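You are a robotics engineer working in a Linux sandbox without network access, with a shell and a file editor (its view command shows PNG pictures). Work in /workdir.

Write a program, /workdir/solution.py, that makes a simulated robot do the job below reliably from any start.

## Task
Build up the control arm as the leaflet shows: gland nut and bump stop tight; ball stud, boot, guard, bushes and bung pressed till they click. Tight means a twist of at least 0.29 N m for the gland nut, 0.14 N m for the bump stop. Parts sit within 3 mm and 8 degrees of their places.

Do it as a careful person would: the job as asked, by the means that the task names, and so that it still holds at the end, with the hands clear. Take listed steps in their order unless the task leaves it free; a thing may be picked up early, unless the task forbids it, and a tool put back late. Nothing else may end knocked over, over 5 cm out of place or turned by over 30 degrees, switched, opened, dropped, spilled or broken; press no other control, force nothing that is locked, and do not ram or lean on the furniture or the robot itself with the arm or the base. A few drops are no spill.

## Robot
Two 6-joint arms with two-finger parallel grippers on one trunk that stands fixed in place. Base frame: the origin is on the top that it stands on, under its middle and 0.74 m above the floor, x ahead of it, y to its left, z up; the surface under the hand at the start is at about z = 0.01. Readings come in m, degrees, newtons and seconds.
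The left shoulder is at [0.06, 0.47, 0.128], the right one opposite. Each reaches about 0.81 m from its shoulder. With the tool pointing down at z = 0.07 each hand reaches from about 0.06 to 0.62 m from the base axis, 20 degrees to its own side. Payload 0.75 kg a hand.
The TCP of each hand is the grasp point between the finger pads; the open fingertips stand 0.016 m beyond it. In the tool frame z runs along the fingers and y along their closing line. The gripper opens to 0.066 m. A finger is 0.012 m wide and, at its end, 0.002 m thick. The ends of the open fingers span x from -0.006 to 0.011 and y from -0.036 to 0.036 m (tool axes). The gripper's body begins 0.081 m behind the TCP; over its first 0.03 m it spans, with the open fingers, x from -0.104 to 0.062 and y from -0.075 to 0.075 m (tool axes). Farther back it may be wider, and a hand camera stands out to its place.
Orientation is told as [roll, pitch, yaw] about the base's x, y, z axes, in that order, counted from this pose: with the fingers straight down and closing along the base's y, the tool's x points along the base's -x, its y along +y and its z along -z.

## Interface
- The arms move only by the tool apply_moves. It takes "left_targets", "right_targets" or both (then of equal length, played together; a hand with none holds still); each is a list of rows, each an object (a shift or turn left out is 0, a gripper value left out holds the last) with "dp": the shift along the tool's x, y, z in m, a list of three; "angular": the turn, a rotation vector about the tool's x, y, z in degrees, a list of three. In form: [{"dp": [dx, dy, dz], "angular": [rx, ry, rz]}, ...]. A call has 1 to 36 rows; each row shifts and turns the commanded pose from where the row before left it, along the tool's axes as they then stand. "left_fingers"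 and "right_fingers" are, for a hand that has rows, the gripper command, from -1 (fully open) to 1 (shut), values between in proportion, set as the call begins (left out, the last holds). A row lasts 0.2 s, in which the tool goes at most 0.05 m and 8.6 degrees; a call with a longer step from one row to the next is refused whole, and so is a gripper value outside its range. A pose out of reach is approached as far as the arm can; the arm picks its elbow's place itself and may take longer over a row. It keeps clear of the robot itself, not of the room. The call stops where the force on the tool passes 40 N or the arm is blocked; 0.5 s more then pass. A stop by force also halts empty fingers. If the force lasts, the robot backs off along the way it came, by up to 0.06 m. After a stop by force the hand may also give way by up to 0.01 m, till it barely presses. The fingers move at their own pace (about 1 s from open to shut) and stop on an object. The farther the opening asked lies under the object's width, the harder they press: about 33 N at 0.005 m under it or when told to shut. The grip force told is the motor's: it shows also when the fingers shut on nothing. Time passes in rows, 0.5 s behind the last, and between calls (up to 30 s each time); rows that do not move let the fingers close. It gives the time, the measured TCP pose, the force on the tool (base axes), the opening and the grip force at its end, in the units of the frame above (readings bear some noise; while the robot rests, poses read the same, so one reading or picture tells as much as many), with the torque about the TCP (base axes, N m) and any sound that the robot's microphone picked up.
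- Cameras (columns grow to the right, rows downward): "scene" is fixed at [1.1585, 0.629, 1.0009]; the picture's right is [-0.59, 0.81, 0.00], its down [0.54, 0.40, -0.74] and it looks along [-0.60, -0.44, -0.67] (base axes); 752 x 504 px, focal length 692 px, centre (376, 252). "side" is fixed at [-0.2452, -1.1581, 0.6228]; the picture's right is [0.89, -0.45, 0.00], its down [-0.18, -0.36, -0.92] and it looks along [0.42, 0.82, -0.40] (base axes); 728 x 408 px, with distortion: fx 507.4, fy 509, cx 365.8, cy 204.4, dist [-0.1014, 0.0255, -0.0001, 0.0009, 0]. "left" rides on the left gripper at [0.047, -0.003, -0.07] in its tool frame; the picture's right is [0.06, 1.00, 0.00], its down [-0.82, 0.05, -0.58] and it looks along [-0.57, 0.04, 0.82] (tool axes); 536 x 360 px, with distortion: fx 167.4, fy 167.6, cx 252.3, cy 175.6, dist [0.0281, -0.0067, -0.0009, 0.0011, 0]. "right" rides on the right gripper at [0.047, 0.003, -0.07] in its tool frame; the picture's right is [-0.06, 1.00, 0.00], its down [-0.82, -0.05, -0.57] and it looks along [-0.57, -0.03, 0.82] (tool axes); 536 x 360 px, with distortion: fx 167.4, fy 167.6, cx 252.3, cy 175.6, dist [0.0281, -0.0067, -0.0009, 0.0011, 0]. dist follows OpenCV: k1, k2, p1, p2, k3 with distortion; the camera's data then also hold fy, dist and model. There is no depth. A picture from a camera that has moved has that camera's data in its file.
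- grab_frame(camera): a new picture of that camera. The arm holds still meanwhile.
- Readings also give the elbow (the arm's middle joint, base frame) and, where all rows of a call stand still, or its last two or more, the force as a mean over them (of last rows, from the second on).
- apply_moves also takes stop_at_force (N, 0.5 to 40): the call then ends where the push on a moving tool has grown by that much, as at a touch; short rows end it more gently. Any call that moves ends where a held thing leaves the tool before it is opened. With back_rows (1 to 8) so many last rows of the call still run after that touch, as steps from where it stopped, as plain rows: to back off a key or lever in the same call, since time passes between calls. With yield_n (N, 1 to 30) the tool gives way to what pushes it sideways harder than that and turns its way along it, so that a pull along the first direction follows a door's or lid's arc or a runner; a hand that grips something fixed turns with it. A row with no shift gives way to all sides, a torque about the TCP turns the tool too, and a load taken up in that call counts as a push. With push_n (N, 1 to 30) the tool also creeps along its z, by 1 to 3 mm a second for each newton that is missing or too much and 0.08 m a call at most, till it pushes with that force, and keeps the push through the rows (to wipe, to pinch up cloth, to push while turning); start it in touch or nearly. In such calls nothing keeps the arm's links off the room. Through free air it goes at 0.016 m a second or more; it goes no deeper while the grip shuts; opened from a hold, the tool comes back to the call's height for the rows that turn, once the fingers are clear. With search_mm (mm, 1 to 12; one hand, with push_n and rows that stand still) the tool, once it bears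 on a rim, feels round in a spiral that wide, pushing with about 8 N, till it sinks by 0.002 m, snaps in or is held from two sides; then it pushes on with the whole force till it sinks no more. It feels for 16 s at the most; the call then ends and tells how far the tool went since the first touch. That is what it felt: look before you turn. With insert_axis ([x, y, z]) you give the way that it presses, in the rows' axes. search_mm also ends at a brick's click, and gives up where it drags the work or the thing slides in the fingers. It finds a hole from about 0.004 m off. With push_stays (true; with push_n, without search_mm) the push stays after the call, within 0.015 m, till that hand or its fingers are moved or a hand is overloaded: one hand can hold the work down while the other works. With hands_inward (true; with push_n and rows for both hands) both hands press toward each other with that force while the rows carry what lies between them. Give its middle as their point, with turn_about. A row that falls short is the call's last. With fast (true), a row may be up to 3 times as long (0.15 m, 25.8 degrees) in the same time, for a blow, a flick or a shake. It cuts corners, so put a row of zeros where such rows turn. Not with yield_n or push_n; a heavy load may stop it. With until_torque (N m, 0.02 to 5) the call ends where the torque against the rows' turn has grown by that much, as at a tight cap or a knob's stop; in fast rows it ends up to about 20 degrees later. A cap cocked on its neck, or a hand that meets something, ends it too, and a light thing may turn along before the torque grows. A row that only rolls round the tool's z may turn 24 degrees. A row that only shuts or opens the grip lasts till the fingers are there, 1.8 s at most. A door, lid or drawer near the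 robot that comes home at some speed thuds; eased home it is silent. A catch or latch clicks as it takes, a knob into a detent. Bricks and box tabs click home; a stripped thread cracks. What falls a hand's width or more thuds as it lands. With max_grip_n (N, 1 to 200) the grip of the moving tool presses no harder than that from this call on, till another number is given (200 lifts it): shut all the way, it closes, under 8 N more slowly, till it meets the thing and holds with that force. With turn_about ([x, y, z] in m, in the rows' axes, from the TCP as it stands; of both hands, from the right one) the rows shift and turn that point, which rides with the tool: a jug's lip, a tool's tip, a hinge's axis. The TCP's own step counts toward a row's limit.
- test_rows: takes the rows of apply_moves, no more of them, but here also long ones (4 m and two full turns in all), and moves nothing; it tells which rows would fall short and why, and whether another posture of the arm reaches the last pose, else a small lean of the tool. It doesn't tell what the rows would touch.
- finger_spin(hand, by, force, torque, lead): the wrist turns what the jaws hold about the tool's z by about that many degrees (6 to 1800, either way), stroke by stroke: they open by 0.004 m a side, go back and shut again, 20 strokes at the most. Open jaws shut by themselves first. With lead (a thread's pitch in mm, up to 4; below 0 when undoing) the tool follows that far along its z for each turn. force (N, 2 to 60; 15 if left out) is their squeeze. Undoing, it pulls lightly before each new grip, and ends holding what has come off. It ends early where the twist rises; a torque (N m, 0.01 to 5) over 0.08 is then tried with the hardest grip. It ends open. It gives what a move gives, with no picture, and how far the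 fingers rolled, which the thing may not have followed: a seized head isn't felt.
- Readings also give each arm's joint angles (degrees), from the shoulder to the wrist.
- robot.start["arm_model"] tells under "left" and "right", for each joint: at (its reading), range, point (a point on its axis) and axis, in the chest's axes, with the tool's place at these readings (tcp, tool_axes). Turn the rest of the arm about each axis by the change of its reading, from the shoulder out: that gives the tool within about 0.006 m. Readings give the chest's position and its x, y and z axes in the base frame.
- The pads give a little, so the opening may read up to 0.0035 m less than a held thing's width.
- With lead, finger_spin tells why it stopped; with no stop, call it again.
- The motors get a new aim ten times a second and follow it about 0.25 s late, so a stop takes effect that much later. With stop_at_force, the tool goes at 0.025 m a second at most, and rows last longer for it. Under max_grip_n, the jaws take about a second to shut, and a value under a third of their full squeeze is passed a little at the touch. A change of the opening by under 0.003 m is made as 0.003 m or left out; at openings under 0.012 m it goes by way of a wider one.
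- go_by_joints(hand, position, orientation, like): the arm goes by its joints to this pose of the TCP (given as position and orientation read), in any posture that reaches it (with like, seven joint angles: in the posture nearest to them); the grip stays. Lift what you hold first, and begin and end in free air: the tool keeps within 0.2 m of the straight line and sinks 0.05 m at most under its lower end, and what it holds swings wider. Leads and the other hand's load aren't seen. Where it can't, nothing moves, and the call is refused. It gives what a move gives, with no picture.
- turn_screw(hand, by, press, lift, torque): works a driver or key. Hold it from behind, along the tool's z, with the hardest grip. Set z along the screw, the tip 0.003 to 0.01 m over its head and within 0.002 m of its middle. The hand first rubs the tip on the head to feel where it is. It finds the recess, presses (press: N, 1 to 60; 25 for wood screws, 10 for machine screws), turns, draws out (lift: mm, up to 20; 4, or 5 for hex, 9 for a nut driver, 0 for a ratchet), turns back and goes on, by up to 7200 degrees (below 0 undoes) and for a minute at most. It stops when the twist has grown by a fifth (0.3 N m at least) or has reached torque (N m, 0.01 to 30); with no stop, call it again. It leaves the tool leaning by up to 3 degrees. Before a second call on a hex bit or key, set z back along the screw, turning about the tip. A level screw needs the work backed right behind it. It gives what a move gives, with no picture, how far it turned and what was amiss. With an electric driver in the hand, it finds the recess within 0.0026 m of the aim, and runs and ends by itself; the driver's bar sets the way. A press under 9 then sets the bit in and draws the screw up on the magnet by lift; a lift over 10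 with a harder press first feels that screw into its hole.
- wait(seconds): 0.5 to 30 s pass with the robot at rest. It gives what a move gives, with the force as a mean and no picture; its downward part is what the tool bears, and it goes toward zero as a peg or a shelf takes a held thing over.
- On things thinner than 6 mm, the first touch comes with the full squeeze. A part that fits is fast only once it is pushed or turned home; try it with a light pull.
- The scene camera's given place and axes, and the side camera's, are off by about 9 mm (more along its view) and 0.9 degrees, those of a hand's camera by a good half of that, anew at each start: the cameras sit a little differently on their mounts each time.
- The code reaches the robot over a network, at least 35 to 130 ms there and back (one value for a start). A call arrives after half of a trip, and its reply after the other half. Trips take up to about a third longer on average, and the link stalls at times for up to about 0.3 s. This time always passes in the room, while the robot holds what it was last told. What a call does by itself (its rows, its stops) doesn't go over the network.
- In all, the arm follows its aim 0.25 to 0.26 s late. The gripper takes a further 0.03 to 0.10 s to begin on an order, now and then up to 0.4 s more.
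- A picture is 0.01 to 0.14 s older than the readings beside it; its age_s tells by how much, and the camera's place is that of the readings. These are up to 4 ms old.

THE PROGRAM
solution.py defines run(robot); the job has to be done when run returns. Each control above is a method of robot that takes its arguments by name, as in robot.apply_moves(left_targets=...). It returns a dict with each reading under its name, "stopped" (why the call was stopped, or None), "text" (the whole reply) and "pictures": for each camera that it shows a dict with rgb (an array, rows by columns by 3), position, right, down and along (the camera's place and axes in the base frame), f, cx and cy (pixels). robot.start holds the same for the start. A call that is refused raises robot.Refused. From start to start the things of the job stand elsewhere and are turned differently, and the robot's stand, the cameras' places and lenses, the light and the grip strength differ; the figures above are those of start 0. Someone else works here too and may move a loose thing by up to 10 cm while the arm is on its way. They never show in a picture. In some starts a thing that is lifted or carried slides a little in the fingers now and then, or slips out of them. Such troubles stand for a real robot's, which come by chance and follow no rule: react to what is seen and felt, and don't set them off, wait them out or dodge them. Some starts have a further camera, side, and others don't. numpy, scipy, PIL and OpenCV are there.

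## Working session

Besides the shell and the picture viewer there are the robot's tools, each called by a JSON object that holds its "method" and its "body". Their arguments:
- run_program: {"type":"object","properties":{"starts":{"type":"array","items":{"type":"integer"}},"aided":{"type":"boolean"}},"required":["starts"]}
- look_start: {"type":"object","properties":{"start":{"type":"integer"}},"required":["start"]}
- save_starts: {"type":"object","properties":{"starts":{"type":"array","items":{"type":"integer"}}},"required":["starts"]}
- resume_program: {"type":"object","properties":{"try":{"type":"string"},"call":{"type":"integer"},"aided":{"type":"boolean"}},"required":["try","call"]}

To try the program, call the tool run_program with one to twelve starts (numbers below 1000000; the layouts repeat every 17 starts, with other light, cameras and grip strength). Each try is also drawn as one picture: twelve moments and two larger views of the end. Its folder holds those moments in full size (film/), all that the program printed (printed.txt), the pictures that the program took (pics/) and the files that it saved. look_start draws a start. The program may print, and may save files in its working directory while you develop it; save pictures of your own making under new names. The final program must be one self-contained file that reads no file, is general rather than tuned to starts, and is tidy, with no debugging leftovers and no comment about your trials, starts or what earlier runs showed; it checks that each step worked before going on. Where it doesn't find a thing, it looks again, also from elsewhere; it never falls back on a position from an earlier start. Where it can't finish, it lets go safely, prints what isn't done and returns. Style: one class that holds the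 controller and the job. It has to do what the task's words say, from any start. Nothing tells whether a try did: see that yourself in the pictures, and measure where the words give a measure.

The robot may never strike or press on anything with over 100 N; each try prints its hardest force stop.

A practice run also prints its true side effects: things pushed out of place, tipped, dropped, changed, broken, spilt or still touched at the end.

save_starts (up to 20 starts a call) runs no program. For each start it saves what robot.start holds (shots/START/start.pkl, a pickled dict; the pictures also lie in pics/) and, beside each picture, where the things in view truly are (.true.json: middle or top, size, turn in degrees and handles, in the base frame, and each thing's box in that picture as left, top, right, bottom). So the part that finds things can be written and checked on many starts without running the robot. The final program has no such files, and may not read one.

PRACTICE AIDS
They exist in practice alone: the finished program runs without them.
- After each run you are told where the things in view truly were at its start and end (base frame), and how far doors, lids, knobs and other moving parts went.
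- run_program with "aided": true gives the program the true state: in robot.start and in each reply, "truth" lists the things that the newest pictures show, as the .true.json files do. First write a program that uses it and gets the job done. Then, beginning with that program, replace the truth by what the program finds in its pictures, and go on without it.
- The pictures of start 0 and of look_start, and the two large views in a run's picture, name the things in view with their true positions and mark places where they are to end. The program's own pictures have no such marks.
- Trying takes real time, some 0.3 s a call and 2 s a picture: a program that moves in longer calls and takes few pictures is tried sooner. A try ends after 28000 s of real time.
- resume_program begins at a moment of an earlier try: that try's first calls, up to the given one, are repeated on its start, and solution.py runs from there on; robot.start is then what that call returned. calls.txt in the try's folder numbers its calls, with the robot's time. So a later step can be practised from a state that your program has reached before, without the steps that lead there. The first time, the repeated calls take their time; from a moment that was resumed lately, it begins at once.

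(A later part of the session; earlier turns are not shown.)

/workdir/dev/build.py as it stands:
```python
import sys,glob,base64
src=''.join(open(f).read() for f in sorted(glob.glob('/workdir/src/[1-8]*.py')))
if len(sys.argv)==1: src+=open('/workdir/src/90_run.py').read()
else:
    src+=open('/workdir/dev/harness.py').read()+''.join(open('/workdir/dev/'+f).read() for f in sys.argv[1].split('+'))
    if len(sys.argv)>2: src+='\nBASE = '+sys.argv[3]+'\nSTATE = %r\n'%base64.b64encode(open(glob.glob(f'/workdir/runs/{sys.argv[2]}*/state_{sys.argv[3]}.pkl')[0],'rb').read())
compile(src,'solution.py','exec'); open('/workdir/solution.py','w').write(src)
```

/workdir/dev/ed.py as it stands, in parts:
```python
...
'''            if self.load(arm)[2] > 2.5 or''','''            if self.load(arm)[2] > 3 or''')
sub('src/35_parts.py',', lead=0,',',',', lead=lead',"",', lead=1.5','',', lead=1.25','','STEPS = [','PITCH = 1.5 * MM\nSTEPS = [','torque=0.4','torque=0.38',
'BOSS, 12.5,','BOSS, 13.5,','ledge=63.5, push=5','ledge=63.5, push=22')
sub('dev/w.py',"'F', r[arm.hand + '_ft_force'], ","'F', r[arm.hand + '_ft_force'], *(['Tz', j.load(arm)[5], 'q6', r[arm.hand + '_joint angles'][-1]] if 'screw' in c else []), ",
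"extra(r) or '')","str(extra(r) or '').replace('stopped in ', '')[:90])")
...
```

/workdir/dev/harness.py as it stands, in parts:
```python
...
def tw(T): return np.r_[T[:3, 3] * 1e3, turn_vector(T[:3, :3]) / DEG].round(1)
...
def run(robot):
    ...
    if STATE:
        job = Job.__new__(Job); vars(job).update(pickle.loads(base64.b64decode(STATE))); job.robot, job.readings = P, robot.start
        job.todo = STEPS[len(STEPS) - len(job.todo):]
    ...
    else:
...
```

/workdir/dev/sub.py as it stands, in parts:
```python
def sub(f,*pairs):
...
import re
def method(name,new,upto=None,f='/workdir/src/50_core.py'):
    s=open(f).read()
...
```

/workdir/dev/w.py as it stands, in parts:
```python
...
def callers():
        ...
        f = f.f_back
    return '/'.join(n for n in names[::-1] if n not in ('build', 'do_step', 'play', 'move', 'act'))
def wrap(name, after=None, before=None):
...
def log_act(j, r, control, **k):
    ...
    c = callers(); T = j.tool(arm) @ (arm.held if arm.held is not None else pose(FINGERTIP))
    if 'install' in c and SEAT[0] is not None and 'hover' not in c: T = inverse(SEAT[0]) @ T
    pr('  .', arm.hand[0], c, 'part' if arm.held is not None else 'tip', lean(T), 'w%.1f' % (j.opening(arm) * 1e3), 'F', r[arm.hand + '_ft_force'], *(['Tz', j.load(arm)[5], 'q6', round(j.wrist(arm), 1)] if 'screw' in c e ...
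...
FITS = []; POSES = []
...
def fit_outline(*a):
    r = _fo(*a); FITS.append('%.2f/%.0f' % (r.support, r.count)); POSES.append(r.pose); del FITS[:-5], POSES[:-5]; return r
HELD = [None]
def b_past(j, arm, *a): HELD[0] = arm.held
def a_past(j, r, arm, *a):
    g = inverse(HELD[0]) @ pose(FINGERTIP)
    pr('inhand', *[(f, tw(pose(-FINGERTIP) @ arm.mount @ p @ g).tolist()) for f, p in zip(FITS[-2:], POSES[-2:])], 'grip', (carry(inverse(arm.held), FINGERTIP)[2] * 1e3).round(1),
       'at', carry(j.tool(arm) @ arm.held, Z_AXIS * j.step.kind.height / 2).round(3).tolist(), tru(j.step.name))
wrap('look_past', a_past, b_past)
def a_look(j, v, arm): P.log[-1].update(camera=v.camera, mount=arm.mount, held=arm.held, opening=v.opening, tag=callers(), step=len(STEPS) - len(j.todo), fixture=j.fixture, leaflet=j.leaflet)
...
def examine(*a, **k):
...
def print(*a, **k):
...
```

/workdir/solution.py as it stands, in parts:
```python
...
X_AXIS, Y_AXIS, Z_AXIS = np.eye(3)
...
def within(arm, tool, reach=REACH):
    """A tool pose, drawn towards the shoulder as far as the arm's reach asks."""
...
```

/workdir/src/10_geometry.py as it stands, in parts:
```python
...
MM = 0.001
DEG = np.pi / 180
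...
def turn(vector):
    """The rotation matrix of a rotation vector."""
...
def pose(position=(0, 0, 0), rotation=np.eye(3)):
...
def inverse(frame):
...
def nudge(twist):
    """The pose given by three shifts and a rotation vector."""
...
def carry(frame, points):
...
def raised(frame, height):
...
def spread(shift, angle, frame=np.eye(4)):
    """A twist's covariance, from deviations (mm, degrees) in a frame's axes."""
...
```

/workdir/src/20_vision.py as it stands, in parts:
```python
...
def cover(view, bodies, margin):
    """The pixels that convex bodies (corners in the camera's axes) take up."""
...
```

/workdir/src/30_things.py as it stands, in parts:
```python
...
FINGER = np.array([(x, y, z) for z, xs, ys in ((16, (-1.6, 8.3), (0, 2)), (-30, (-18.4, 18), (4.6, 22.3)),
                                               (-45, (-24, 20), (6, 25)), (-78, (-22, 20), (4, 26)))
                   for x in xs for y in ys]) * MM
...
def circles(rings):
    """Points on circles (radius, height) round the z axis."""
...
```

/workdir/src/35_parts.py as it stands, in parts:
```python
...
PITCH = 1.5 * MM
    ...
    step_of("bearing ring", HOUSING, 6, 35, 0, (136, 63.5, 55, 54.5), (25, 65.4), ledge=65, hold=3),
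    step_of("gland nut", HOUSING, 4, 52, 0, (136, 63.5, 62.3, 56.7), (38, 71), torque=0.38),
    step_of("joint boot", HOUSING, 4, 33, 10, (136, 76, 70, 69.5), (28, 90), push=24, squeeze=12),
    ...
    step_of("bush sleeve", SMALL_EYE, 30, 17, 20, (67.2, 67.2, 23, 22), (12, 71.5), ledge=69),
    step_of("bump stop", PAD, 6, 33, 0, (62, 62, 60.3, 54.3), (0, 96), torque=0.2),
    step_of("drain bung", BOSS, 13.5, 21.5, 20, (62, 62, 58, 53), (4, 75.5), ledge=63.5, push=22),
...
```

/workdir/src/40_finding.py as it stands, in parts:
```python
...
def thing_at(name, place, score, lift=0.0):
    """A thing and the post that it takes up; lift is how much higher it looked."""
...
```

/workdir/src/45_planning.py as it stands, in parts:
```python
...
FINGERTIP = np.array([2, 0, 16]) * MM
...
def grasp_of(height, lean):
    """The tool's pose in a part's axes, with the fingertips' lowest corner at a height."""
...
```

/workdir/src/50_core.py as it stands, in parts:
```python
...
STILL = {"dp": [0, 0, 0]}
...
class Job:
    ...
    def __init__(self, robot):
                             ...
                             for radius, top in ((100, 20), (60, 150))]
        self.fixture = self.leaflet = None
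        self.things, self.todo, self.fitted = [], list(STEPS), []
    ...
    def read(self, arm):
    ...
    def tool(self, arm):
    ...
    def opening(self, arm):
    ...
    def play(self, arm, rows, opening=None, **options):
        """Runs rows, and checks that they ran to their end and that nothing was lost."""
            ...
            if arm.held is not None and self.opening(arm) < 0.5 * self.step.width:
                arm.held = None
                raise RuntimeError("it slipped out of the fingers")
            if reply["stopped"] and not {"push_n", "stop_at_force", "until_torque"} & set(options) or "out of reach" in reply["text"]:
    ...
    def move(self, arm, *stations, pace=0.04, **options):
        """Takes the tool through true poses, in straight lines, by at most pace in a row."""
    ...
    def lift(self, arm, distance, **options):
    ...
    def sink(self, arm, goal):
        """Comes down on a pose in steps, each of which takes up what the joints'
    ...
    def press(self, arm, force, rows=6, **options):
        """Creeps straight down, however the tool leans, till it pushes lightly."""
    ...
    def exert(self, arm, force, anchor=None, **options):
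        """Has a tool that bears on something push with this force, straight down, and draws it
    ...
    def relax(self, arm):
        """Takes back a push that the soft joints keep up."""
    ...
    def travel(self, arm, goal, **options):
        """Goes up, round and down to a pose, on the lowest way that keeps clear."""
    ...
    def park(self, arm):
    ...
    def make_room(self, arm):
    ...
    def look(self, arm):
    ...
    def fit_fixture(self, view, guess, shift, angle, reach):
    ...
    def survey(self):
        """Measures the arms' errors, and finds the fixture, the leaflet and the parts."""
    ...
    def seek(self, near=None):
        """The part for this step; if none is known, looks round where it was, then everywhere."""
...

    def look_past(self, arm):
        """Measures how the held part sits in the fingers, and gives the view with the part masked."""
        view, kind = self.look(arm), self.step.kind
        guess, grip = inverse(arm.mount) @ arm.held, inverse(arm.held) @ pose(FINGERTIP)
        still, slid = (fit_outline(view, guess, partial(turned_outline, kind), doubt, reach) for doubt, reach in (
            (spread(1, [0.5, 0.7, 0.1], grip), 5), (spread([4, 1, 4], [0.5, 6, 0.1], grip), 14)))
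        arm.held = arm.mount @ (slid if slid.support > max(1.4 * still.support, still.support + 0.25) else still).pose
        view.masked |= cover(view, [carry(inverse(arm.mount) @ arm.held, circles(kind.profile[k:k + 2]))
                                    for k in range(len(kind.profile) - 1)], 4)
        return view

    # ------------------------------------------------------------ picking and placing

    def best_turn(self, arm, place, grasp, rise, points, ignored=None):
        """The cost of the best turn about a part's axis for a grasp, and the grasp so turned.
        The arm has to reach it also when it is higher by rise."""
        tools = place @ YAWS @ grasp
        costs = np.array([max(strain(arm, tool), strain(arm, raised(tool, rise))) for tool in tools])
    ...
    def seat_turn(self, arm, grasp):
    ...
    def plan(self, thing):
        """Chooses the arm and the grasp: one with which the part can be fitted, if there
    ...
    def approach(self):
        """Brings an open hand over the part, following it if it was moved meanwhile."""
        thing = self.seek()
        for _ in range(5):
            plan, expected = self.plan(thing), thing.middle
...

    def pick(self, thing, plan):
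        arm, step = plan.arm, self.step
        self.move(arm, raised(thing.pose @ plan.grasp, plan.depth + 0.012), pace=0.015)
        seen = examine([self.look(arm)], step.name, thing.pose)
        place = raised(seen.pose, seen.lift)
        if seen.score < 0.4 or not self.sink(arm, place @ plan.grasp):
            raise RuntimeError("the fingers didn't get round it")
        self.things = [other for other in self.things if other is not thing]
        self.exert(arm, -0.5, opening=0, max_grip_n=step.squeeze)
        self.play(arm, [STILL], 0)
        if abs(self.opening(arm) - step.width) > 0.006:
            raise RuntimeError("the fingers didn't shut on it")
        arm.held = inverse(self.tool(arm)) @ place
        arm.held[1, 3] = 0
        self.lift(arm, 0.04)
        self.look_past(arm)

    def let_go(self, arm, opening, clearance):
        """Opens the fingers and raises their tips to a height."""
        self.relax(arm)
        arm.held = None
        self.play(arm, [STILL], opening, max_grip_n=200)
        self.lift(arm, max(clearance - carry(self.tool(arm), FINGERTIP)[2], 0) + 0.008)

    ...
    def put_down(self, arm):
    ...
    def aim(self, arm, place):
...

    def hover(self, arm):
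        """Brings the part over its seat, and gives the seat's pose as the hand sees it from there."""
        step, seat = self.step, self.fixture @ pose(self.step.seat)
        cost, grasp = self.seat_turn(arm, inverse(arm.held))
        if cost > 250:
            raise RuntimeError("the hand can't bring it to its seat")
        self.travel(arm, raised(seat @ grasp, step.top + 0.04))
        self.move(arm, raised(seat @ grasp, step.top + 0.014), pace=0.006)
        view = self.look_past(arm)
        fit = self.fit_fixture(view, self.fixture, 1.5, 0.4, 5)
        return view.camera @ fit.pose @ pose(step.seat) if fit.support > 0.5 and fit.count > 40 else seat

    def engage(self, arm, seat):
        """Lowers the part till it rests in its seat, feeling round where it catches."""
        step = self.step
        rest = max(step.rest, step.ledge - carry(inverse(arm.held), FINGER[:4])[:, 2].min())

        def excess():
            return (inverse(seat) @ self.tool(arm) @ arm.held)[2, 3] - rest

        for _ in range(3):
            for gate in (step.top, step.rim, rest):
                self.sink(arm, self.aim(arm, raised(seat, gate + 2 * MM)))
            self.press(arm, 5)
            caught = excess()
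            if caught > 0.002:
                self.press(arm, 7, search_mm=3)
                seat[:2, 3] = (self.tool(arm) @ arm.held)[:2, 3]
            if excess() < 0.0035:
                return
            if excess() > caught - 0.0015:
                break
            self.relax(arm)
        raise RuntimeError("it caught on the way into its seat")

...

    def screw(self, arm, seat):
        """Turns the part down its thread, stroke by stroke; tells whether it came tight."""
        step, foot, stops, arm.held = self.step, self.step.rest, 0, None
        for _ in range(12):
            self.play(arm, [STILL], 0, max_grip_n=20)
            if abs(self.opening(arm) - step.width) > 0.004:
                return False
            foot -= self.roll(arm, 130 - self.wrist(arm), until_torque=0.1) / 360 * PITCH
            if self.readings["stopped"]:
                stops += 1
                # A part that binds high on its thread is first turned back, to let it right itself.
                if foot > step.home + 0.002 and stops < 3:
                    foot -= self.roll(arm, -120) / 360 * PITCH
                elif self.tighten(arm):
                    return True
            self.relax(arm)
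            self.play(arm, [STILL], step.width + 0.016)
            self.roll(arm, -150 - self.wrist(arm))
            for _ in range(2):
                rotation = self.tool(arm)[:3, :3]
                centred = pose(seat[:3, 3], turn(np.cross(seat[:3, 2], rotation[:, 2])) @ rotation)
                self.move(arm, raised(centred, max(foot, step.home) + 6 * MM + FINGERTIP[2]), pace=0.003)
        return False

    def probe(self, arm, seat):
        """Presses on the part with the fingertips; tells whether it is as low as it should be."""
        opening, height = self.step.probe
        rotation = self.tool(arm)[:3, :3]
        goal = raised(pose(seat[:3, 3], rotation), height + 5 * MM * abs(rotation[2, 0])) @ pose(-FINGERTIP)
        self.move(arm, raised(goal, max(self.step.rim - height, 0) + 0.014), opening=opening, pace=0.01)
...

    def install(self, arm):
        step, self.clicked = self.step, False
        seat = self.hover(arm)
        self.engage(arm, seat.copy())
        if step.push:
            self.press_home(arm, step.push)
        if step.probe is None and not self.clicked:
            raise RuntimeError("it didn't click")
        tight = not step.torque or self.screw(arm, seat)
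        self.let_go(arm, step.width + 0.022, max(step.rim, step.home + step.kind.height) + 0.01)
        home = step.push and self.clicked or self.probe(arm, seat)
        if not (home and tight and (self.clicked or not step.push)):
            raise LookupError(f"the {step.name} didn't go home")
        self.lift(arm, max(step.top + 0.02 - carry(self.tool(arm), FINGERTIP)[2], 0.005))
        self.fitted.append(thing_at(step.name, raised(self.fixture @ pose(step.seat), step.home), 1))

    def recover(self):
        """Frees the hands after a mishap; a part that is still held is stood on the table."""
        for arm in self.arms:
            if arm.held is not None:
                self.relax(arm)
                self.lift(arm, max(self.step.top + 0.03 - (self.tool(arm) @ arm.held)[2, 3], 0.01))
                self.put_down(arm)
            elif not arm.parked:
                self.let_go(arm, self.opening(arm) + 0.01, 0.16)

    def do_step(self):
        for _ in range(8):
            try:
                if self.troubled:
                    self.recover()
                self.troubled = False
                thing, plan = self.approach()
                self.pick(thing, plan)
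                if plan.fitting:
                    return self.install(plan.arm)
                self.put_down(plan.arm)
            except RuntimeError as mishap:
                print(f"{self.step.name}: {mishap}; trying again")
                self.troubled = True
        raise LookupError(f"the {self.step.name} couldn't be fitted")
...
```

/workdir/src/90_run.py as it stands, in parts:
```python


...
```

```bash
cd /workdir/dev; python3 - <<'E'
from sub import *
method('look_past','''
    def look_past(self, arm):
        """Measures how the held part sits in the fingers, and gives the view with the part masked."""
        view, kind = self.look(arm), self.step.kind
        guess, grip = inverse(arm.mount) @ arm.held, inverse(arm.held) @ pose(FINGERTIP)
        fit = fit_outline(view, guess, partial(turned_outline, kind), spread(1, [0.5, 0.7, 0.1], grip), 5)
        if fit.support < 0.7:
            slid = max((fit_outline(view, guess @ grip @ nudge(tilt * DEG * np.eye(6)[4]) @ inverse(grip),
                                    partial(turned_outline, kind), spread([4, 1, 4], [0.5, 6, 0.1], grip), 12)
                        for tilt in range(-30, 31, 10)), key=lambda fit: fit.support * fit.count ** 0.25)
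            if slid.support > max(1.35 * fit.support, fit.support + 0.22):
                fit = slid
        arm.held = arm.mount @ fit.pose
        view.masked |= cover(view, [carry(fit.pose, circles(kind.profile[k:k + 2]))
                                    for k in range(len(kind.profile) - 1)], 4)
        return view
''')
method('engage','''
    def engage(self, arm, seat):
        """Lowers the part till it rests in its seat, feeling round where it catches."""
        step = self.step
        rest = max(step.rest, step.ledge - carry(inverse(arm.held), FINGER[:4])[:, 2].min())

        def foot():
            return (inverse(seat) @ self.tool(arm) @ arm.held)[2, 3]

        for gate in sorted({step.top, step.rim, rest}, reverse=True):
            through = max(gate - 0.006, rest + 0.002)
            if foot() > gate + 0.003:
                self.sink(arm, self.aim(arm, raised(seat, gate + 2 * MM)))
            self.press(arm, 4)
            if foot() > through:
                self.press(arm, 7, search_mm=3)
                seat[:2, 3] = (self.tool(arm) @ arm.held)[:2, 3]
            if foot() > through + 0.0015:
                raise RuntimeError("it caught on the way into its seat")
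            if foot() < rest + 0.002:
                break
''')
sub('src/35_parts.py','torque=0.38','torque=0.4','torque=0.2)','torque=0.22)')
sub('dev/w.py',"del FITS[:-5], POSES[:-5]","del FITS[:-9], POSES[:-9]","def b_past(j, arm, *a): HELD[0] = arm.held","def b_past(j, arm, *a): HELD[0] = arm.held; del FITS[:], POSES[:]",
 "*[(f, tw(pose(-FINGERTIP) @ arm.mount @ p @ g).tolist()) for f, p in zip(FITS[-2:], POSES[-2:])]","*FITS, tw(pose(-FINGERTIP) @ arm.held @ g).tolist()")
E
W=200 ./lg 17 3 140 181 | sed 's/engage\///' | grep -v let_go | head -32; W=200 ./lg 17 5 134 147
```

```text
[142 229s] plan bring(0.490,0.220)0.50 left fit cost 0.2 lean 0 q [-30. 35. 77. 0. 67. -0.]
[143 231s] . l approach/travel tip [494.1 217.8 77.8 1.4 -0.9] w66.1 F [0.0, -1.0, 0.9] 
[144 231s] scan + bring(0.491,0.219)1.00 -
[145 233s] . l pick tip [492.2 218.9 20.5 0. -0.1] w66.1 F [1.0, -0.8, 1.6] 
[146 233s] close bring(0.490,0.218)1.00 lift 0.7 [([0.491, 0.219, 0.005], 0)]
[147 235s] . l pick/sink tip [491.7 219. 12. 0.2 -0.1] w66.1 F [2.0, -0.6, 1.1] 
[148 236s] . l pick/sink tip [490.1 218. 6.8 0.1 -0.1] w66.1 F [0.5, 0.5, 1.5] 
[149 237s] . l pick/exert tip [489.8 218.2 5.6 -0. -0.] w34.4 F [0.9, -1.6, 8.3] 
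[150 238s] . l pick tip [489.8 218.1 5.6 -0. -0.] w34.4 F [2.0, -1.4, 7.0] 
[151 239s] . l pick/lift part [485.8 220.7 23.8 1.7 -1.] w34.4 F [0.5, 0.5, -1.5] 
[152 239s] inhand ('0.64/40', [-0.1, -0.0, -0.3, -0.0, -0.1, -0.0]) ('0.63/40', [-0.1, -0.0, -0.1, -0.0, -1.1, -0.0]) grip 4.7 at [0.486, 0.221, 0.029] [([0.486, 0.221, 0.028], 2)]
[153 242s] . l hover/travel part [285.3 97.7 179.7 -1.4 0.1] w34.4 F [3.3, -4.7, 0.6] 
[154 244s] . l hover part [283.7 101. 153.5 -0.7 0.1] w34.4 F [1.5, -2.7, 0.8] 
[155 244s] inhand ('0.99/62', [0.3, 0.0, -0.5, -0.0, -0.1, -0.0]) ('0.99/62', [0.3, 0.0, -0.6, -0.0, -0.1, -0.0]) grip 4.2 at [0.284, 0.101, 0.158] [([0.283, 0.102, 0.156], 1)]
[155 244s] local [-0.3 -1.3 -0.7 -0.3 0.] 0.81/261
[156 245s] . l sink part [-0. 1.1 152.7 -0. 0.4] w34.4 F [-0.9, 1.1, 0.6] 
[157 246s] . l sink part [1.7 -0.6 143.9 -0.1 0.4] w34.4 F [-0.4, 0.4, 1.7] 
[158 247s] . l sink part [1.3 0.6 137.7 0. 0.2] w34.4 F [0.7, -0.4, 1.7] 
[159 248s] . l sink part [1.5 -0.4 129.9 -0. 0.1] w34.4 F [0.4, 0.1, 2.1] 
[160 249s] . l sink part [0.5 0.4 116.4 0.3 -0.2] w34.4 F [0.1, -0.9, 1.0] 
[161 251s] . l sink part [1.5 -0. 96. -0.2 -0.1] w34.4 F [0.5, -0.9, 1.9] 
[162 253s] . l sink part [0.3 -0.2 76.2 -0.4 0.2] w34.4 F [0.7, 0.1, 2.0] 
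[163 254s] . l sink part [-0.9 -0.3 67.3 0.2 -0.2] w34.4 F [0.3, -1.3, 0.3] 
[164 254s] . l sink part [-0.6 -0.2 66.1 0.1 -0.3] w34.4 F [0.8, 0.6, 2.0] 
[165 255s] . l sink part [0.4 0.2 65.1 0.1 -0.1] w34.4 F [-1.8, 2.6, 9.6] 
[166 257s] . l press part [0.5 0.4 64.8 0.1 -0.1] w34.4 F [-1.0, 2.7, 6.2] {'push_n': 5} 
[167 270s] . l press part [0.2 1.6 60.6 0.2 1.1] w34.4 F [-0.9, 0.2, 1.3] {'push_n': 7, 'search_mm': 3} {'stopped': 'row 6 (left hand): it sank and bears again, or is held from two sides; the c
[170 274s] . l probe tip [0.6 0.8 82.5 -1. 0.1] w25.5 F [-0.8, 0.3, -1.4] 
[171 274s] . l probe tip [0.7 0.6 82.8 -1. 0.1] w25.5 F [-0.6, 0.3, -1.2] 
[172 276s] . l probe/sink tip [2.9 -2.7 82.8 -0.4 -0.9] w25.5 F [0.9, -2.6, 0.7] 
[173 277s] . l probe/sink tip [1.9 -1.3 77.7 -0.6 -0.6] w25.5 F [-0.5, -1.2, 2.0] 
[174 278s] . l probe/sink tip [-0. 0.4 68.8 -1. 0.2] w25.5 F [-0.3, -1.3, 2.0] 
[134 212s] . l engage/sink part [0.5 1.1 150.6 -0.4 0.5] w34.7 F [0.5, -0.7, 2.3] 
[135 213s] . l engage/sink part [0.6 0.3 142.8 0.1 0.4] w34.7 F [0.6, -0.7, 0.9] 
[136 213s] . l engage/sink part [0.7 -0. 138.4 0.3 0.2] w34.7 F [0.4, -0.8, 1.9] 
[137 214s] . l engage/sink part [0.7 0. 130. -0.1 -0.] w34.7 F [0.2, 0.7, 1.4] 
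[138 216s] . l engage/sink part [0.3 0.5 115.2 -0.1 -0.1] w34.7 F [1.3, -0.8, 2.0] 
[139 217s] . l engage/sink part [-0.2 0.6 95.9 0. -0.3] w34.7 F [-0.1, -0.9, 1.4] 
[140 219s] . l engage/sink part [-0.4 -0.3 74.3 -0.2 0.3] w34.7 F [-0.7, 0.9, 0.3] 
[141 220s] . l engage/sink part [-0.6 -0.1 68. 0. 0.] w34.7 F [0.5, -0.4, 1.6] 
[142 221s] . l engage/sink part [-0.2 -0.4 65.3 -0. 0.1] w34.7 F [0.0, -0.5, 2.4] 
[143 222s] . l engage/sink part [-0.8 -0.3 64. -0.1 0.1] w34.7 F [-2.3, 0.0, 7.0] 
[144 223s] . l engage/press part [-1. -0.3 63.8 -0. 0.2] w34.7 F [-1.7, 0.3, 6.8] {'push_n': 5} 
[145 240s] . l engage/press part [-1.6 0.5 59.8 0.7 -0.2] w34.7 F [-9.1, 4.1, 8.2] {'push_n': 7, 'search_mm': 3} {'the left tool went since the first touch': [-0.0007, 0.0006, -0.004]}
[146 241s] . l let_go/relax/exert part [-1.7 0.6 59.9 0.8 -0.2] w34.3 F [-0.3, -2.4, -2.4] 
[147 242s] . l let_go tip [-1.3 4.8 65.1 -1.6 1.] w56.4 F [-1.4, 1.5, 0.6] 
```

```bash
cd /workdir/dev; python3 - <<'E'
from sub import *
method('pick','''
    def pick(self, thing, plan):
        arm, step = plan.arm, self.step
        self.move(arm, raised(thing.pose @ plan.grasp, plan.depth + 0.012), pace=0.015)
        seen = examine([self.look(arm)], step.name, thing.pose)
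        place = raised(seen.pose, seen.lift)
        if seen.score < 0.4 or not self.sink(arm, place @ plan.grasp):
            raise RuntimeError("the fingers didn't get round it")
        self.things = [other for other in self.things if other is not thing]
        self.take(arm, place)

    def take(self, arm, place):
        """Shuts the fingers on the part at this place, and lifts it."""
        self.lost = place[:3, 3]
        self.exert(arm, -0.5, opening=0, max_grip_n=self.step.squeeze)
        self.play(arm, [STILL], 0)
        if abs(self.opening(arm) - self.step.width) > 0.006:
            raise RuntimeError("the fingers didn't shut on it")
        arm.held, self.lost = inverse(self.tool(arm)) @ place, None
        arm.held[1, 3] = 0
        self.lift(arm, 0.04)
        self.look_past(arm)
''')
method('hover','''
    def hover(self, arm):
        """Brings the hand over the seat, and gives the seat's pose as it is seen from there."""
        step, seat = self.step, self.fixture @ pose(self.step.seat)
        cost, grasp = self.seat_turn(arm, grasp_of(0, 0) if arm.held is None else inverse(arm.held))
        if cost > 250:
            raise RuntimeError("the hand can't bring it to its seat")
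        self.make_room(arm)
        self.travel(arm, raised(seat @ grasp, step.top + 0.04))
        self.move(arm, raised(seat @ grasp, step.top + 0.014), pace=0.006)
        view = self.look(arm) if arm.held is None else self.look_past(arm)
        fit = self.fit_fixture(view, self.fixture, 1.5, 0.4, 5)
        return view.camera @ fit.pose @ pose(step.seat) if fit.support > 0.5 and fit.count > 40 else seat
''')
method('screw','''
    def screw(self, arm, seat):
        """Turns the part down its thread, stroke by stroke; tells whether it came tight."""
        step, foot, stops = self.step, self.step.rest, 0
        for _ in range(12):
            if arm.held is None:
                self.relax(arm)
                self.play(arm, [STILL], step.width + 0.016)
                self.roll(arm, -150 - self.wrist(arm))
                rotation = self.tool(arm)[:3, :3]
                centred = raised(pose(seat[:3, 3], turn(np.cross(seat[:3, 2], rotation[:, 2])) @ rotation),
                                 max(foot, step.home) + 6 * MM + FINGERTIP[2])
                self.sink(arm, raised(centred, 6 * MM))
                for _ in range(2):
                    self.move(arm, centred, pace=0.003)
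            arm.held = None
            self.play(arm, [STILL], 0, max_grip_n=20)
            if abs(self.opening(arm) - step.width) > 0.005:
                return False
            foot -= self.roll(arm, 130 - self.wrist(arm), until_torque=0.1) / 360 * PITCH
            if self.readings["stopped"]:
                stops += 1
                # A part that binds high on its thread is first turned back, to let it right itself.
                if foot > step.home + 0.002 and stops < 3:
                    foot -= self.roll(arm, -120) / 360 * PITCH
                elif self.tighten(arm):
                    return True
        return False
''')
method('install','''
    def install(self, arm):
        """Sets the held part into its seat."""
        step, self.clicked = self.step, False
        seat = self.hover(arm)
        self.engage(arm, seat.copy())
        if step.push:
            self.press_home(arm, step.push)
        if step.probe is None and not self.clicked:
            raise RuntimeError("it didn't click")
        return seat

    def finish(self, arm, seat):
        """Makes fast a part that is in its seat, and lets go of it; tells whether it is home."""
        step = self.step
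        for _ in range(2):
            tight = not step.torque or self.screw(arm, seat)
            self.let_go(arm, step.width + 0.022, max(step.rim, step.home + step.kind.height) + 0.01)
            if (step.push and self.clicked or self.probe(arm, seat)) and tight and (self.clicked or not step.push):
                self.lift(arm, max(step.top + 0.02 - carry(self.tool(arm), FINGERTIP)[2], 0.005))
                self.fitted.append(thing_at(step.name, raised(self.fixture @ pose(step.seat), step.home), 1))
                return True
        return False

    def take_back(self, arm, place, grasp):
        """Takes a part that won't go home out of its seat."""
        self.play(arm, [STILL], self.step.width + 0.022)
        self.sink(arm, place @ grasp)
        self.take(arm, place)

    def holds_well(self, arm):
        step, grasp = self.step, inverse(arm.held)
        return (-grasp[2, 2] > np.cos((step.lean + 6) * DEG) and self.seat_turn(arm, grasp)[0] < 250
                and abs(carry(grasp, FINGER[:4])[:, 2].min() - step.grip) < 0.003 + 0.1 * step.grip)

    def fetch(self):
        """Gives an arm that holds the part so that it can be fitted."""
        for _ in range(6):
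            if all(arm.held is None for arm in self.arms):
                self.pick(*self.approach())
            arm = next(arm for arm in self.arms if arm.held is not None)
            if self.holds_well(arm):
                return arm
            self.put_down(arm)
        raise RuntimeError("no hand got a good hold on it")

    def back_off(self):
        """Takes the hands out of touch after a mishap."""
        for arm in self.arms:
            if arm.held is not None:
                self.relax(arm)
                self.lift(arm, max(self.step.top + 0.03 - (self.tool(arm) @ arm.held)[2, 3], 0.01))
                self.look_past(arm)
            elif not arm.parked:
                self.let_go(arm, self.opening(arm) + 0.01, 0.16)

    def do_step(self):
        """Fits the next part; after a mishap it goes on from wherever the part then is."""
        troubled = seated = False
        for attempt in range(10):
            try:
                if troubled:
                    self.back_off()
                if seated:
                    seat = self.hover(arm)
                else:
                    arm = self.fetch()
                    if attempt % 3 == 2:
                        self.put_down(arm)
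                        arm = self.fetch()
                    seat = self.install(arm)
                    seated, place, grasp = True, self.tool(arm) @ arm.held, inverse(arm.held)
                if self.finish(arm, seat):
                    return
                seated = False
                self.take_back(arm, place, grasp)
                raise RuntimeError("it didn't go home")
            except RuntimeError as mishap:
                print(f"{self.step.name}: {mishap}; trying again")
                troubled = True
        raise LookupError(f"the {self.step.name} couldn't be fitted")

    def build(self):
        try:
            if self.fixture is None:
                self.survey()
            while self.todo:
                self.do_step()
                self.todo.pop(0)
            print("The control arm is built up.")
        except (LookupError, RuntimeError, self.robot.Refused) as failure:
            print(f"Stopped, since {failure}. Not done: {', '.join(step.name for step in self.todo)}.")
            self.back_off()
        for arm in self.arms:
            if arm.held is not None:
                self.put_down(arm)
            self.park(arm)
''','build')
sub('src/50_core.py','''                arm.held = None
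                raise RuntimeError("it slipped''','''                arm.held, self.lost = None, self.tool(arm)[:3, 3]
                raise RuntimeError("it slipped''',
'self.fixture = self.leaflet = None','self.fixture = self.leaflet = self.lost = None',
'thing = self.seek()\n','thing = self.seek(self.lost)\n')
sub('dev/harness.py',"job.robot, job.readings = P, robot.start","job.robot, job.readings = P, robot.start; vars(job).setdefault('lost', None)")
sub('dev/w.py',"if 'install' in c and","if ('install' in c or 'finish' in c) and", "('build', 'do_step', 'play', 'move', 'act')","('build', 'do_step', 'play', 'move', 'act', 'fetch')")
E
sed -i "s#s/install\\\\///#s/install\\\\///; s/finish\\\\///#" lg; cat lg; sed -n '/def seek/,/def search_table/p' ../src/50_core.py; python3 build.py w.py
```

```text
#!/bin/bash
# lg run start from to [pattern]
awk -v a=$3 -v b=$4 '{n=substr($1,2)+0} n>=a && n<=b' /workdir/runs/$(printf %03d $1)_start$2/out.txt | sed 's/array//g; s/  */ /g; s/\[ /[/g; s/ \]/]/g; s/install\///; s/finish\///' | grep -E "${5:-.}" | cut -c1-${W:-210}
    def seek(self, near=None):
        """The part for this step; if none is known, looks round where it was, then everywhere."""
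        searches = [partial(self.search_table, shift) for shift in SEARCH_SHIFTS[::-1]]
        if near is not None:
            searches.insert(0, partial(self.search_round, near))
        while True:
            known = [thing for thing in self.things if thing.name == self.step.name]
            if known:
                return known[0] if near is None else min(known, key=lambda thing: apart(thing.middle, near))
            if not searches:
                raise LookupError(f"the {self.step.name} wasn't found")
            searches.pop(0)()

    def search_round(self, centre):
        arm = min(self.arms, key=lambda arm: apart(arm.shoulder, centre))
        self.make_room(arm)
        bearing, views = np.arctan2(*(centre - arm.shoulder)[1::-1]) / DEG, []
        for yaw in (-70, 0, 70):
            self.travel(arm, tool_pose((*centre[:2], 0.24), bearing + yaw), opening=WIDEST)
            views.append(self.look(arm))
        self.scan(views, TABLE[apart(TABLE, centre) < 0.25])

    def search_table(self, shift):
```

```bash
cd /workdir/dev; cat > x8.py <<'E'
def exp(j):
    for _ in range(4): j.do_step(); j.todo.pop(0)
E
python3 build.py w.py+x8.py 017_start4 55
```

```text
(no output)
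```

{"method": "resume_program", "body": {"try": "017_start4", "call": 55, "aided": true}}

```text
start 4: the program ran to its end; ended at 395 s after 190 calls; force stops 0; side effects: none; picture: runs/019_start4/film.png
truly, at the start (base frame, m): ball cup middle [0.22, -0.101, 0.009], turned 178.0 degrees; bearing ring middle [0.362, 0.35, 0.005], turned 15.0 degrees; bush sleeve middle [0.381, -0.348, 0.024], turned 20.0 degrees; bush sleeve middle [0.466, -0.379, 0.024], turned -103.0 degrees; ball stud middle [0.517, 0.194, 0.047], turned -86.0 degrees; gland nut middle [0.457, 0.464, 0.009], turned -125.0 degrees; joint boot middle [0.372, 0.441, 0.012], turned -179.0 degrees; stud guard middle [0.579, 0.309, 0.033], turned 170.0 degrees; small arm bush middle [0.172, -0.263, 0.022], turned 96.0 degrees; large arm bush middle [0.525, -0.07, 0.022], turned -175.0 degrees; bump stop middle [0.406, -0.27, 0.02], turned 86.0 degrees; drain bung middle [0.37, -0.535, 0.01], turned 103.0 degrees; leaflet middle [0.69, 0.029, 0.133], turned -84.0 degrees
truly, at the end (base frame, m): ball cup middle [0.335, 0.15, 0.047], turned 164.0 degrees; bearing ring middle [0.362, 0.35, 0.005], turned 15.0 degrees; bush sleeve middle [0.381, -0.348, 0.024], turned 20.0 degrees; bush sleeve middle [0.466, -0.379, 0.024], turned -103.0 degrees; ball stud middle [0.517, 0.194, 0.047], turned -86.0 degrees; gland nut middle [0.457, 0.464, 0.009], turned -125.0 degrees; joint boot middle [0.372, 0.441, 0.012], turned -179.0 degrees; stud guard middle [0.579, 0.309, 0.033], turned 170.0 degrees; small arm bush middle [0.172, -0.263, 0.022], turned 96.0 degrees; large arm bush middle [0.525, -0.07, 0.022], turned -175.0 degrees; bump stop middle [0.406, -0.27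, 0.02], turned 86.0 degrees; drain bung middle [0.37, -0.535, 0.01], turned 103.0 degrees; parts bin middle [0.715, -0.53, 0.063], turned -88.0 degrees
ball cup: it caught on the way into its seat; trying again
ball cup: the fingers didn't shut on it; trying again
EXCEPTION
```

```bash
cd /workdir/dev; W=150 ./lg 19 4 0 999 'press|STEP|PRINT|inhand|Error|File|tighten' | sed 's/engage\///'
```

```text
[55 91s] CHECKPOINT 55 STEP ball cup
[64 103s] inhand 0.86/79 [-1.3, 0.4, -1.4, 0.0, -0.8, 0.0] grip 14.8 at [0.223, -0.103, 0.046] [([0.22, -0.103, 0.044], 0)]
[67 108s] inhand 0.89/81 [0.2, -0.0, -0.3, -0.0, -0.6, 0.0] grip 14.5 at [0.339, 0.151, 0.096] [([0.338, 0.149, 0.095], 1)]
[71 113s] . l press part [0. -0. 62.9 -0. -0.1] w34.5 F [-3.3, 2.9, 4.7] {'push_n': 4} 
[72 123s] . l press part [-3.1 2.3 59. 0.5 -0.6] w34.5 F [-2.3, 2.2, 6.8] {'push_n': 7, 'search_mm': 3} {'stopped': 'row 6 (left hand): it sank
[72 123s] PRINT ball cup: it caught on the way into its seat; trying again
[75 125s] inhand 0.60/56 0.93/66 0.93/67 0.94/69 0.94/71 0.72/64 0.68/61 0.57/49 [-0.2, 0.1, -2.1, 0.0, -22.3, 0.0] grip 12.5 at [0.334, 0.153, 0.098]
[78 129s] inhand 0.93/69 [0.0, 0.0, 0.0, -0.0, -0.1, -0.0] grip 12.5 at [0.338, 0.151, 0.085] [([0.337, 0.15, 0.084], 2)]
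[81 133s] . l press part [-1.9 0.6 57.3 0.2 0.] w34.5 F [-0.6, 0.2, 2.5] {'push_n': 4} 
[83 135s] . l press part [-1.9 0.3 53.3 0.3 -0.1] w34.5 F [-1.6, 1.8, 3.8] {'push_n': 4} 
[111 163s] PRINT ball cup: the fingers didn't shut on it; trying again
 File "solution.py", line 1508, in run
 File "solution.py", line 1572, in exp
 File "solution.py", line 1524, in new
 File "solution.py", line 1433, in do_step
 File "solution.py", line 1406, in fetch
 File "solution.py", line 1181, in approach
 File "solution.py", line 1113, in seek
 raise LookupError(f"the {self.step.name} wasn't found")
LookupError: the ball cup wasn't found
[245 395s] PRINT EXCEPTION
```

```bash
cd /workdir/dev; W=150 ./lg 19 4 56 112 | sed 's/engage\///' | grep -v 'let_go'
```

```text
[56 98s] . l approach/travel tip [222.4 -101. 56.3 8.1 -3.4] w66.0 F [-0.8, 6.1, -0.3] 
[57 98s] scan + bcup(0.224,-0.101)0.96 -
[58 99s] . l pick tip [222.6 -99.7 15.4 8.5 -3.8] w66.0 F [1.9, -7.6, -1.4] 
[59 99s] close bcup(0.224,-0.101)0.97 lift 1.2 [([0.22, -0.101, 0.009], 0)]
[60 100s] . l pick/sink tip [224.8 -100.4 13.5 8.7 -5.1] w66.0 F [2.3, -7.5, -0.7] 
[61 101s] . l pick/take/exert tip [226.3 -105.3 17.3 9.2 -6.7] w34.5 F [1.8, -6.2, -0.4] 
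[62 102s] . l pick/take tip [226.4 -105.3 17.6 9.2 -6.7] w34.5 F [1.7, -6.1, 0.2] 
[63 103s] . l pick/take/lift part [222.2 -102.5 35.7 0. -0.4] w34.5 F [0.1, -0.9, -2.9] 
[64 103s] inhand 0.86/79 [-1.3, 0.4, -1.4, 0.0, -0.8, 0.0] grip 14.8 at [0.223, -0.103, 0.046] [([0.22, -0.103, 0.044], 0)]
[65 106s] . l hover/travel part [338.4 150.9 111.7 0.4 1.5] w34.5 F [3.9, -2.4, -0.3] 
[66 108s] . l hover part [339.4 150.6 87. -0.2 1.1] w34.5 F [0.9, -0.1, 1.5] 
[67 108s] inhand 0.89/81 [0.2, -0.0, -0.3, -0.0, -0.6, 0.0] grip 14.5 at [0.339, 0.151, 0.096] [([0.338, 0.149, 0.095], 1)]
[67 108s] local [-0.7 0.6 -0.7 -0.4 -0.1] 0.89/179
[68 109s] . l sink part [0. -1.1 80.3 -0.2 0.3] w34.5 F [0.5, 0.0, 0.6] 
[69 110s] . l sink part [-0.8 0. 68.4 0.1 -0.2] w34.5 F [0.6, 0.0, 1.5] 
[70 111s] . l sink part [1.2 -0.6 66.1 -0.2 0.] w34.5 F [-0.2, -0.5, 2.2] 
[71 113s] . l press part [0. -0. 62.9 -0. -0.1] w34.5 F [-3.3, 2.9, 4.7] {'push_n': 4} 
[72 123s] . l press part [-3.1 2.3 59. 0.5 -0.6] w34.5 F [-2.3, 2.2, 6.8] {'push_n': 7, 'search_mm': 3} {'stopped': 'row 6 (left hand): it sank
[72 123s] PRINT ball cup: it caught on the way into its seat; trying again
[73 124s] . l back_off/relax/exert part [333.7 153.9 58.8 0.1 -0.8] w34.5 F [-1.3, 0.7, -0.7] 
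[74 125s] . l back_off/lift part [332.3 154.5 88.2 0.5 -0.9] w34.5 F [0.8, -0.3, -2.2] 
[75 125s] inhand 0.60/56 0.93/66 0.93/67 0.94/69 0.94/71 0.72/64 0.68/61 0.57/49 [-0.2, 0.1, -2.1, 0.0, -22.3, 0.0] grip 12.5 at [0.334, 0.153, 0.098]
[76 127s] . l hover/travel part [339.3 149.2 117.7 -1.5 1.3] w34.5 F [0.4, 0.0, 1.3] 
[77 129s] . l hover part [338.2 150.9 77. -0.1 0.] w34.5 F [1.0, 0.5, 2.1] 
[78 129s] inhand 0.93/69 [0.0, 0.0, 0.0, -0.0, -0.1, -0.0] grip 12.5 at [0.338, 0.151, 0.085] [([0.337, 0.15, 0.084], 2)]
[78 129s] local [0.5 -0.5 0.1 0.1 -0.1] 0.91/148
[79 130s] . l sink part [0.1 -0.5 68. 0.4 -0.1] w34.5 F [0.2, -0.1, 0.6] 
[80 131s] . l sink part [-1. 0.6 63.6 0.4 -0.2] w34.5 F [0.9, -1.4, 0.7] 
[81 133s] . l press part [-1.9 0.6 57.3 0.2 0.] w34.5 F [-0.6, 0.2, 2.5] {'push_n': 4} 
[82 133s] . l sink part [-1.7 0.4 54.5 0.3 -0.1] w34.5 F [-1.5, 1.2, 1.4] 
[83 135s] . l press part [-1.9 0.3 53.3 0.3 -0.1] w34.5 F [-1.6, 1.8, 3.8] {'push_n': 4} 
[87 139s] . l probe tip [0.7 -0.7 81.9 -10.7 8.8] w7.3 F [-0.6, 0.6, -1.0] 
[88 139s] . l probe tip [0.9 -0.9 83. -10.7 8.8] w0.0 F [-0.7, 0.4, -1.4] 
[89 140s] . l probe/sink tip [2.2 -2.3 80.7 -10.2 8.3] w0.0 F [2.2, -1.9, 1.7] 
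[90 142s] . l probe/sink tip [0.3 -0.6 71.5 -10.3 8.3] w0.0 F [0.4, -1.1, 1.3] 
[91 143s] . l probe/sink tip [0. 0.1 56.4 -10.9 9.] w0.0 F [0.5, -0.6, 1.3] 
[92 144s] . l probe/sink tip [0.6 -0.2 49.3 -10.9 9.] w0.0 F [0.2, -0.2, 8.1] 
[98 150s] . l probe tip [-0.4 0.2 81.6 -11.4 9.7] w0.0 F [1.6, -2.5, -0.5] 
[99 151s] . l probe tip [-0.3 0.1 81.7 -11.4 9.7] w0.0 F [1.4, -2.3, -0.4] 
[100 152s] . l probe/sink tip [1. -1.3 79.6 -10.9 9.1] w0.0 F [2.7, -3.0, -0.3] 
[101 153s] . l probe/sink tip [0.9 -1.1 73.2 -10.9 9.] w0.0 F [-0.1, -0.6, 1.5] 
[102 154s] . l probe/sink tip [0. -0.2 54.5 -11.4 9.6] w0.0 F [0.1, -1.0, 1.2] 
[103 155s] . l probe/sink tip [-0.1 0.1 49.1 -11.7 9.9] w0.0 F [0.1, -0.1, 6.7] 
[107 159s] . l take_back tip [335.5 152.1 69.6 -12.7 11.1] w56.8 F [-0.2, -1.2, -2.9] 
[108 160s] . l take_back/sink tip [339.6 147.5 70.5 -9.9 8.] w56.8 F [3.8, -2.9, -1.1] 
[109 161s] . l take_back/sink tip [339.2 147.5 65.9 -9.7 7.7] w56.8 F [2.7, -3.0, -0.3] 
[110 162s] . l take_back/take/exert tip [341.7 147.6 65.9 -9.3 7.1] w0.0 F [2.6, -2.1, -1.0] 
[111 163s] . l take_back/take tip [341.4 147.2 66. -9.3 7.1] w0.0 F [0.3, -1.2, -1.8] 
[111 163s] PRINT ball cup: the fingers didn't shut on it; trying again
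```

```bash
cd /workdir/dev; cat > t_grip.py <<'E'
import re,glob,sys,collections
D=collections.defaultdict(list)
for f in sorted(sum([glob.glob('/workdir/runs/%03d_*/out.txt'%int(r)) for r in sys.argv[1:]],[])):
    L=open(f).read().splitlines(); step=None
    for i,l in enumerate(L):
        if 'STEP' in l: step=l.split('STEP ')[1]
        if re.search(r'pick/(take/)?exert|take tip',l) and not re.search('take tip|exert',L[i-1]):
            p=[x for x in L[:i] if ' tip ' in x][-1]
            g=[x for x in L[i:i+5] if 'inhand' in x]
            num=lambda s:[float(v) for v in re.search(r'tip \[(.*?)\]',s).group(1).split()]
            F=lambda s:eval(re.search(r'F (\[.*?\])',s).group(1))
            D[step].append('%.1f>%.1f(%s) f%.0f,%.0f'%(num(p)[2],num(l)[2],re.search(r'grip (\S+)',g[0]).group(1) if g else '-',(F(p)[0]**2+F(p)[1]**2)**.5,F(p)[2]))
for k,v in D.items(): print(k,'|'.join(v))
E
python3 t_grip.py 14 17 18
```

```text
ball cup 11.0>10.7(10.1) f2,1|10.9>9.5(8.9) f0,1|12.0>11.7(9.9) f1,2|12.7>9.2(8.7) f1,2|10.3>9.3(8.8) f1,0|7.1>7.4(6.9) f3,0|10.7>10.5(10.7) f1,1|10.9>10.0(9.4) f1,2|13.4>17.6(14.2) f9,-0|10.4>10.1(9.7) f1,1|11.9>10.4(9.0) f1,1|11.8>11.2(11.0) f0,2|11.0>9.8(9.6) f0,1|10.4>9.8(9.9) f1,1
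ball stud 72.9>71.7(70.7) f1,2|72.7>71.2(71.1) f0,2|72.5>71.3(70.4) f1,1|73.1>71.8(71.0) f1,2|71.9>70.8(70.0) f1,2|71.6>71.2(71.3) f1,1|71.6>69.7(69.6) f1,2|72.8>71.6(70.9) f1,2|72.5>71.2(70.7) f4,0|71.6>70.8(70.7) f1,2|72.7>73.0(71.5) f7,0|73.2>71.8(71.2) f1,2|72.2>71.4(70.5) f1,1
bearing ring 6.9>5.8(4.4) f1,2|7.3>5.8(4.9) f1,1|6.9>6.3(4.9) f1,1|6.8>5.7(5.5) f1,2|6.2>5.8(5.1) f1,1|5.4>5.1(4.5) f1,2|6.4>6.0(6.2) f1,3|6.2>4.3(2.8) f2,1|6.8>5.6(4.7) f1,2|6.5>5.4(5.0) f1,2|6.5>5.8(5.6) f0,2|6.6>5.5(5.2) f0,1|6.8>5.3(5.2) f1,2|6.5>4.6(4.3) f0,2
gland nut 4.4>2.8(2.4) f1,-0|2.7>0.6(0.2) f0,1|2.4>2.7(2.9) f7,-0|4.6>2.9(2.0) f1,2|1.8>1.6(1.5) f3,2|3.9>3.0(3.1) f2,1|3.1>1.1(1.7) f1,2|4.7>4.3(4.1) f1,2|4.1>2.9(3.2) f1,2|3.7>2.9(3.3) f0,1|3.2>2.8(2.8) f1,1|4.5>3.6(3.9) f1,2|3.4>3.4(3.3) f1,2|3.4>2.3(2.4) f0,0
joint boot 5.9>4.6(3.7) f1,1|4.2>3.7(3.0) f1,2|4.9>3.1(2.3) f0,2|3.5>3.1(3.0) f1,2
stud guard 11.1>10.2(8.5) f1,1|9.6>9.4(8.2) f2,0|11.1>10.3(8.8) f1,1|10.2>9.0(9.0) f0,1
large arm bush 38.9>38.5(38.3) f1,1|39.2>38.9(37.2) f2,1|38.8>38.2(38.4) f1,3|39.6>38.5(38.5) f1,2|38.9>38.7(38.8) f1,1|39.3>38.9(38.0) f1,2
small arm bush 37.3>37.1(37.7) f1,1|40.3>39.5(38.2) f1,1|41.0>38.8(37.7) f2,1|37.8>37.4(36.4) f2,2|40.4>39.9(38.8) f1,2
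bush sleeve 30.1>28.3(27.9) f2,1|29.3>29.0(30.0) f1,0|29.3>29.1(28.5) f1,3|30.0>28.6(28.6) f1,1|30.8>29.9(29.1) f2,2|30.3>28.7(27.2) f0,2|29.6>27.7(27.4) f1,0|29.5>29.0(28.1) f1,1
bump stop 3.2>2.8(2.3) f2,1|2.6>2.1(1.4) f1,1|2.8>2.4(1.4) f0,1|5.4>4.3(3.5) f1,2|5.1>3.5(2.8) f2,1|6.5>5.7(5.4) f1,1
drain bung 11.0>10.8(10.7) f2,2|12.1>11.1(10.6) f1,1|12.3>11.8(11.3) f1,2|12.9>11.8(11.3) f0,1
```

```bash
cd /workdir/dev; python3 - <<'E'
from sub import *
sub('src/50_core.py','self.exert(arm, -0.5, opening=0, max_grip_n=self.step.squeeze)','self.lift(arm, MM, opening=0, max_grip_n=self.step.squeeze)',
'''                rotation = self.tool(arm)[:3, :3]
                centred = raised(pose(seat[:3, 3], turn(np.cross(seat[:3, 2], rotation[:, 2])) @ rotation),
                                 max(foot, step.home) + 6 * MM + FINGERTIP[2])
''','''                centred = self.on_axis(arm, raised(seat, max(foot, step.home) + 6 * MM), FINGERTIP * Z_AXIS)
''',
'''        rotation = self.tool(arm)[:3, :3]
        goal = raised(pose(seat[:3, 3], rotation), height + 5 * MM * abs(rotation[2, 0])) @ pose(-FINGERTIP)
''','''        goal = self.on_axis(arm, raised(seat, height), FINGERTIP)
''',
'''    def screw(self''','''    def on_axis(self, arm, place, point):
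        """The tool pose that has a point of the tool at a place, as straight as the arm's reach allows."""
        rotation = self.tool(arm)[:3, :3]
        tools = [pose(place[:3, 3], turn(share * np.cross(place[:3, 2], rotation[:, 2])) @ rotation) @ pose(-point)
                 for share in (1, 0.7, 0.4, 0)]
        return next((tool for tool in tools if np.allclose(within(arm, tool), tool)), tools[-1])

    def screw(self''',
"[:, 2].min() - step.grip) < 0.003","[:, 2].min() + MM - step.grip) < 0.003")
method('fetch','''
    def fetch(self):
        """Gives an arm that holds the part so that it can be fitted."""
        for _ in range(7):
            arm, fitting = next((arm for arm in self.arms if arm.held is not None), None), True
            if arm is None:
                thing, plan = self.approach()
                arm, fitting = plan.arm, plan.fitting
                self.pick(thing, plan)
            if fitting and self.holds_well(arm):
                return arm
            self.put_down(arm)
        raise RuntimeError("no hand got a good hold on it")
''')
E
python3 build.py w.py; python3 -m pyflakes ../solution.py 2>&1 | head
```

```text
python3.13: No module named pyflakes
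```

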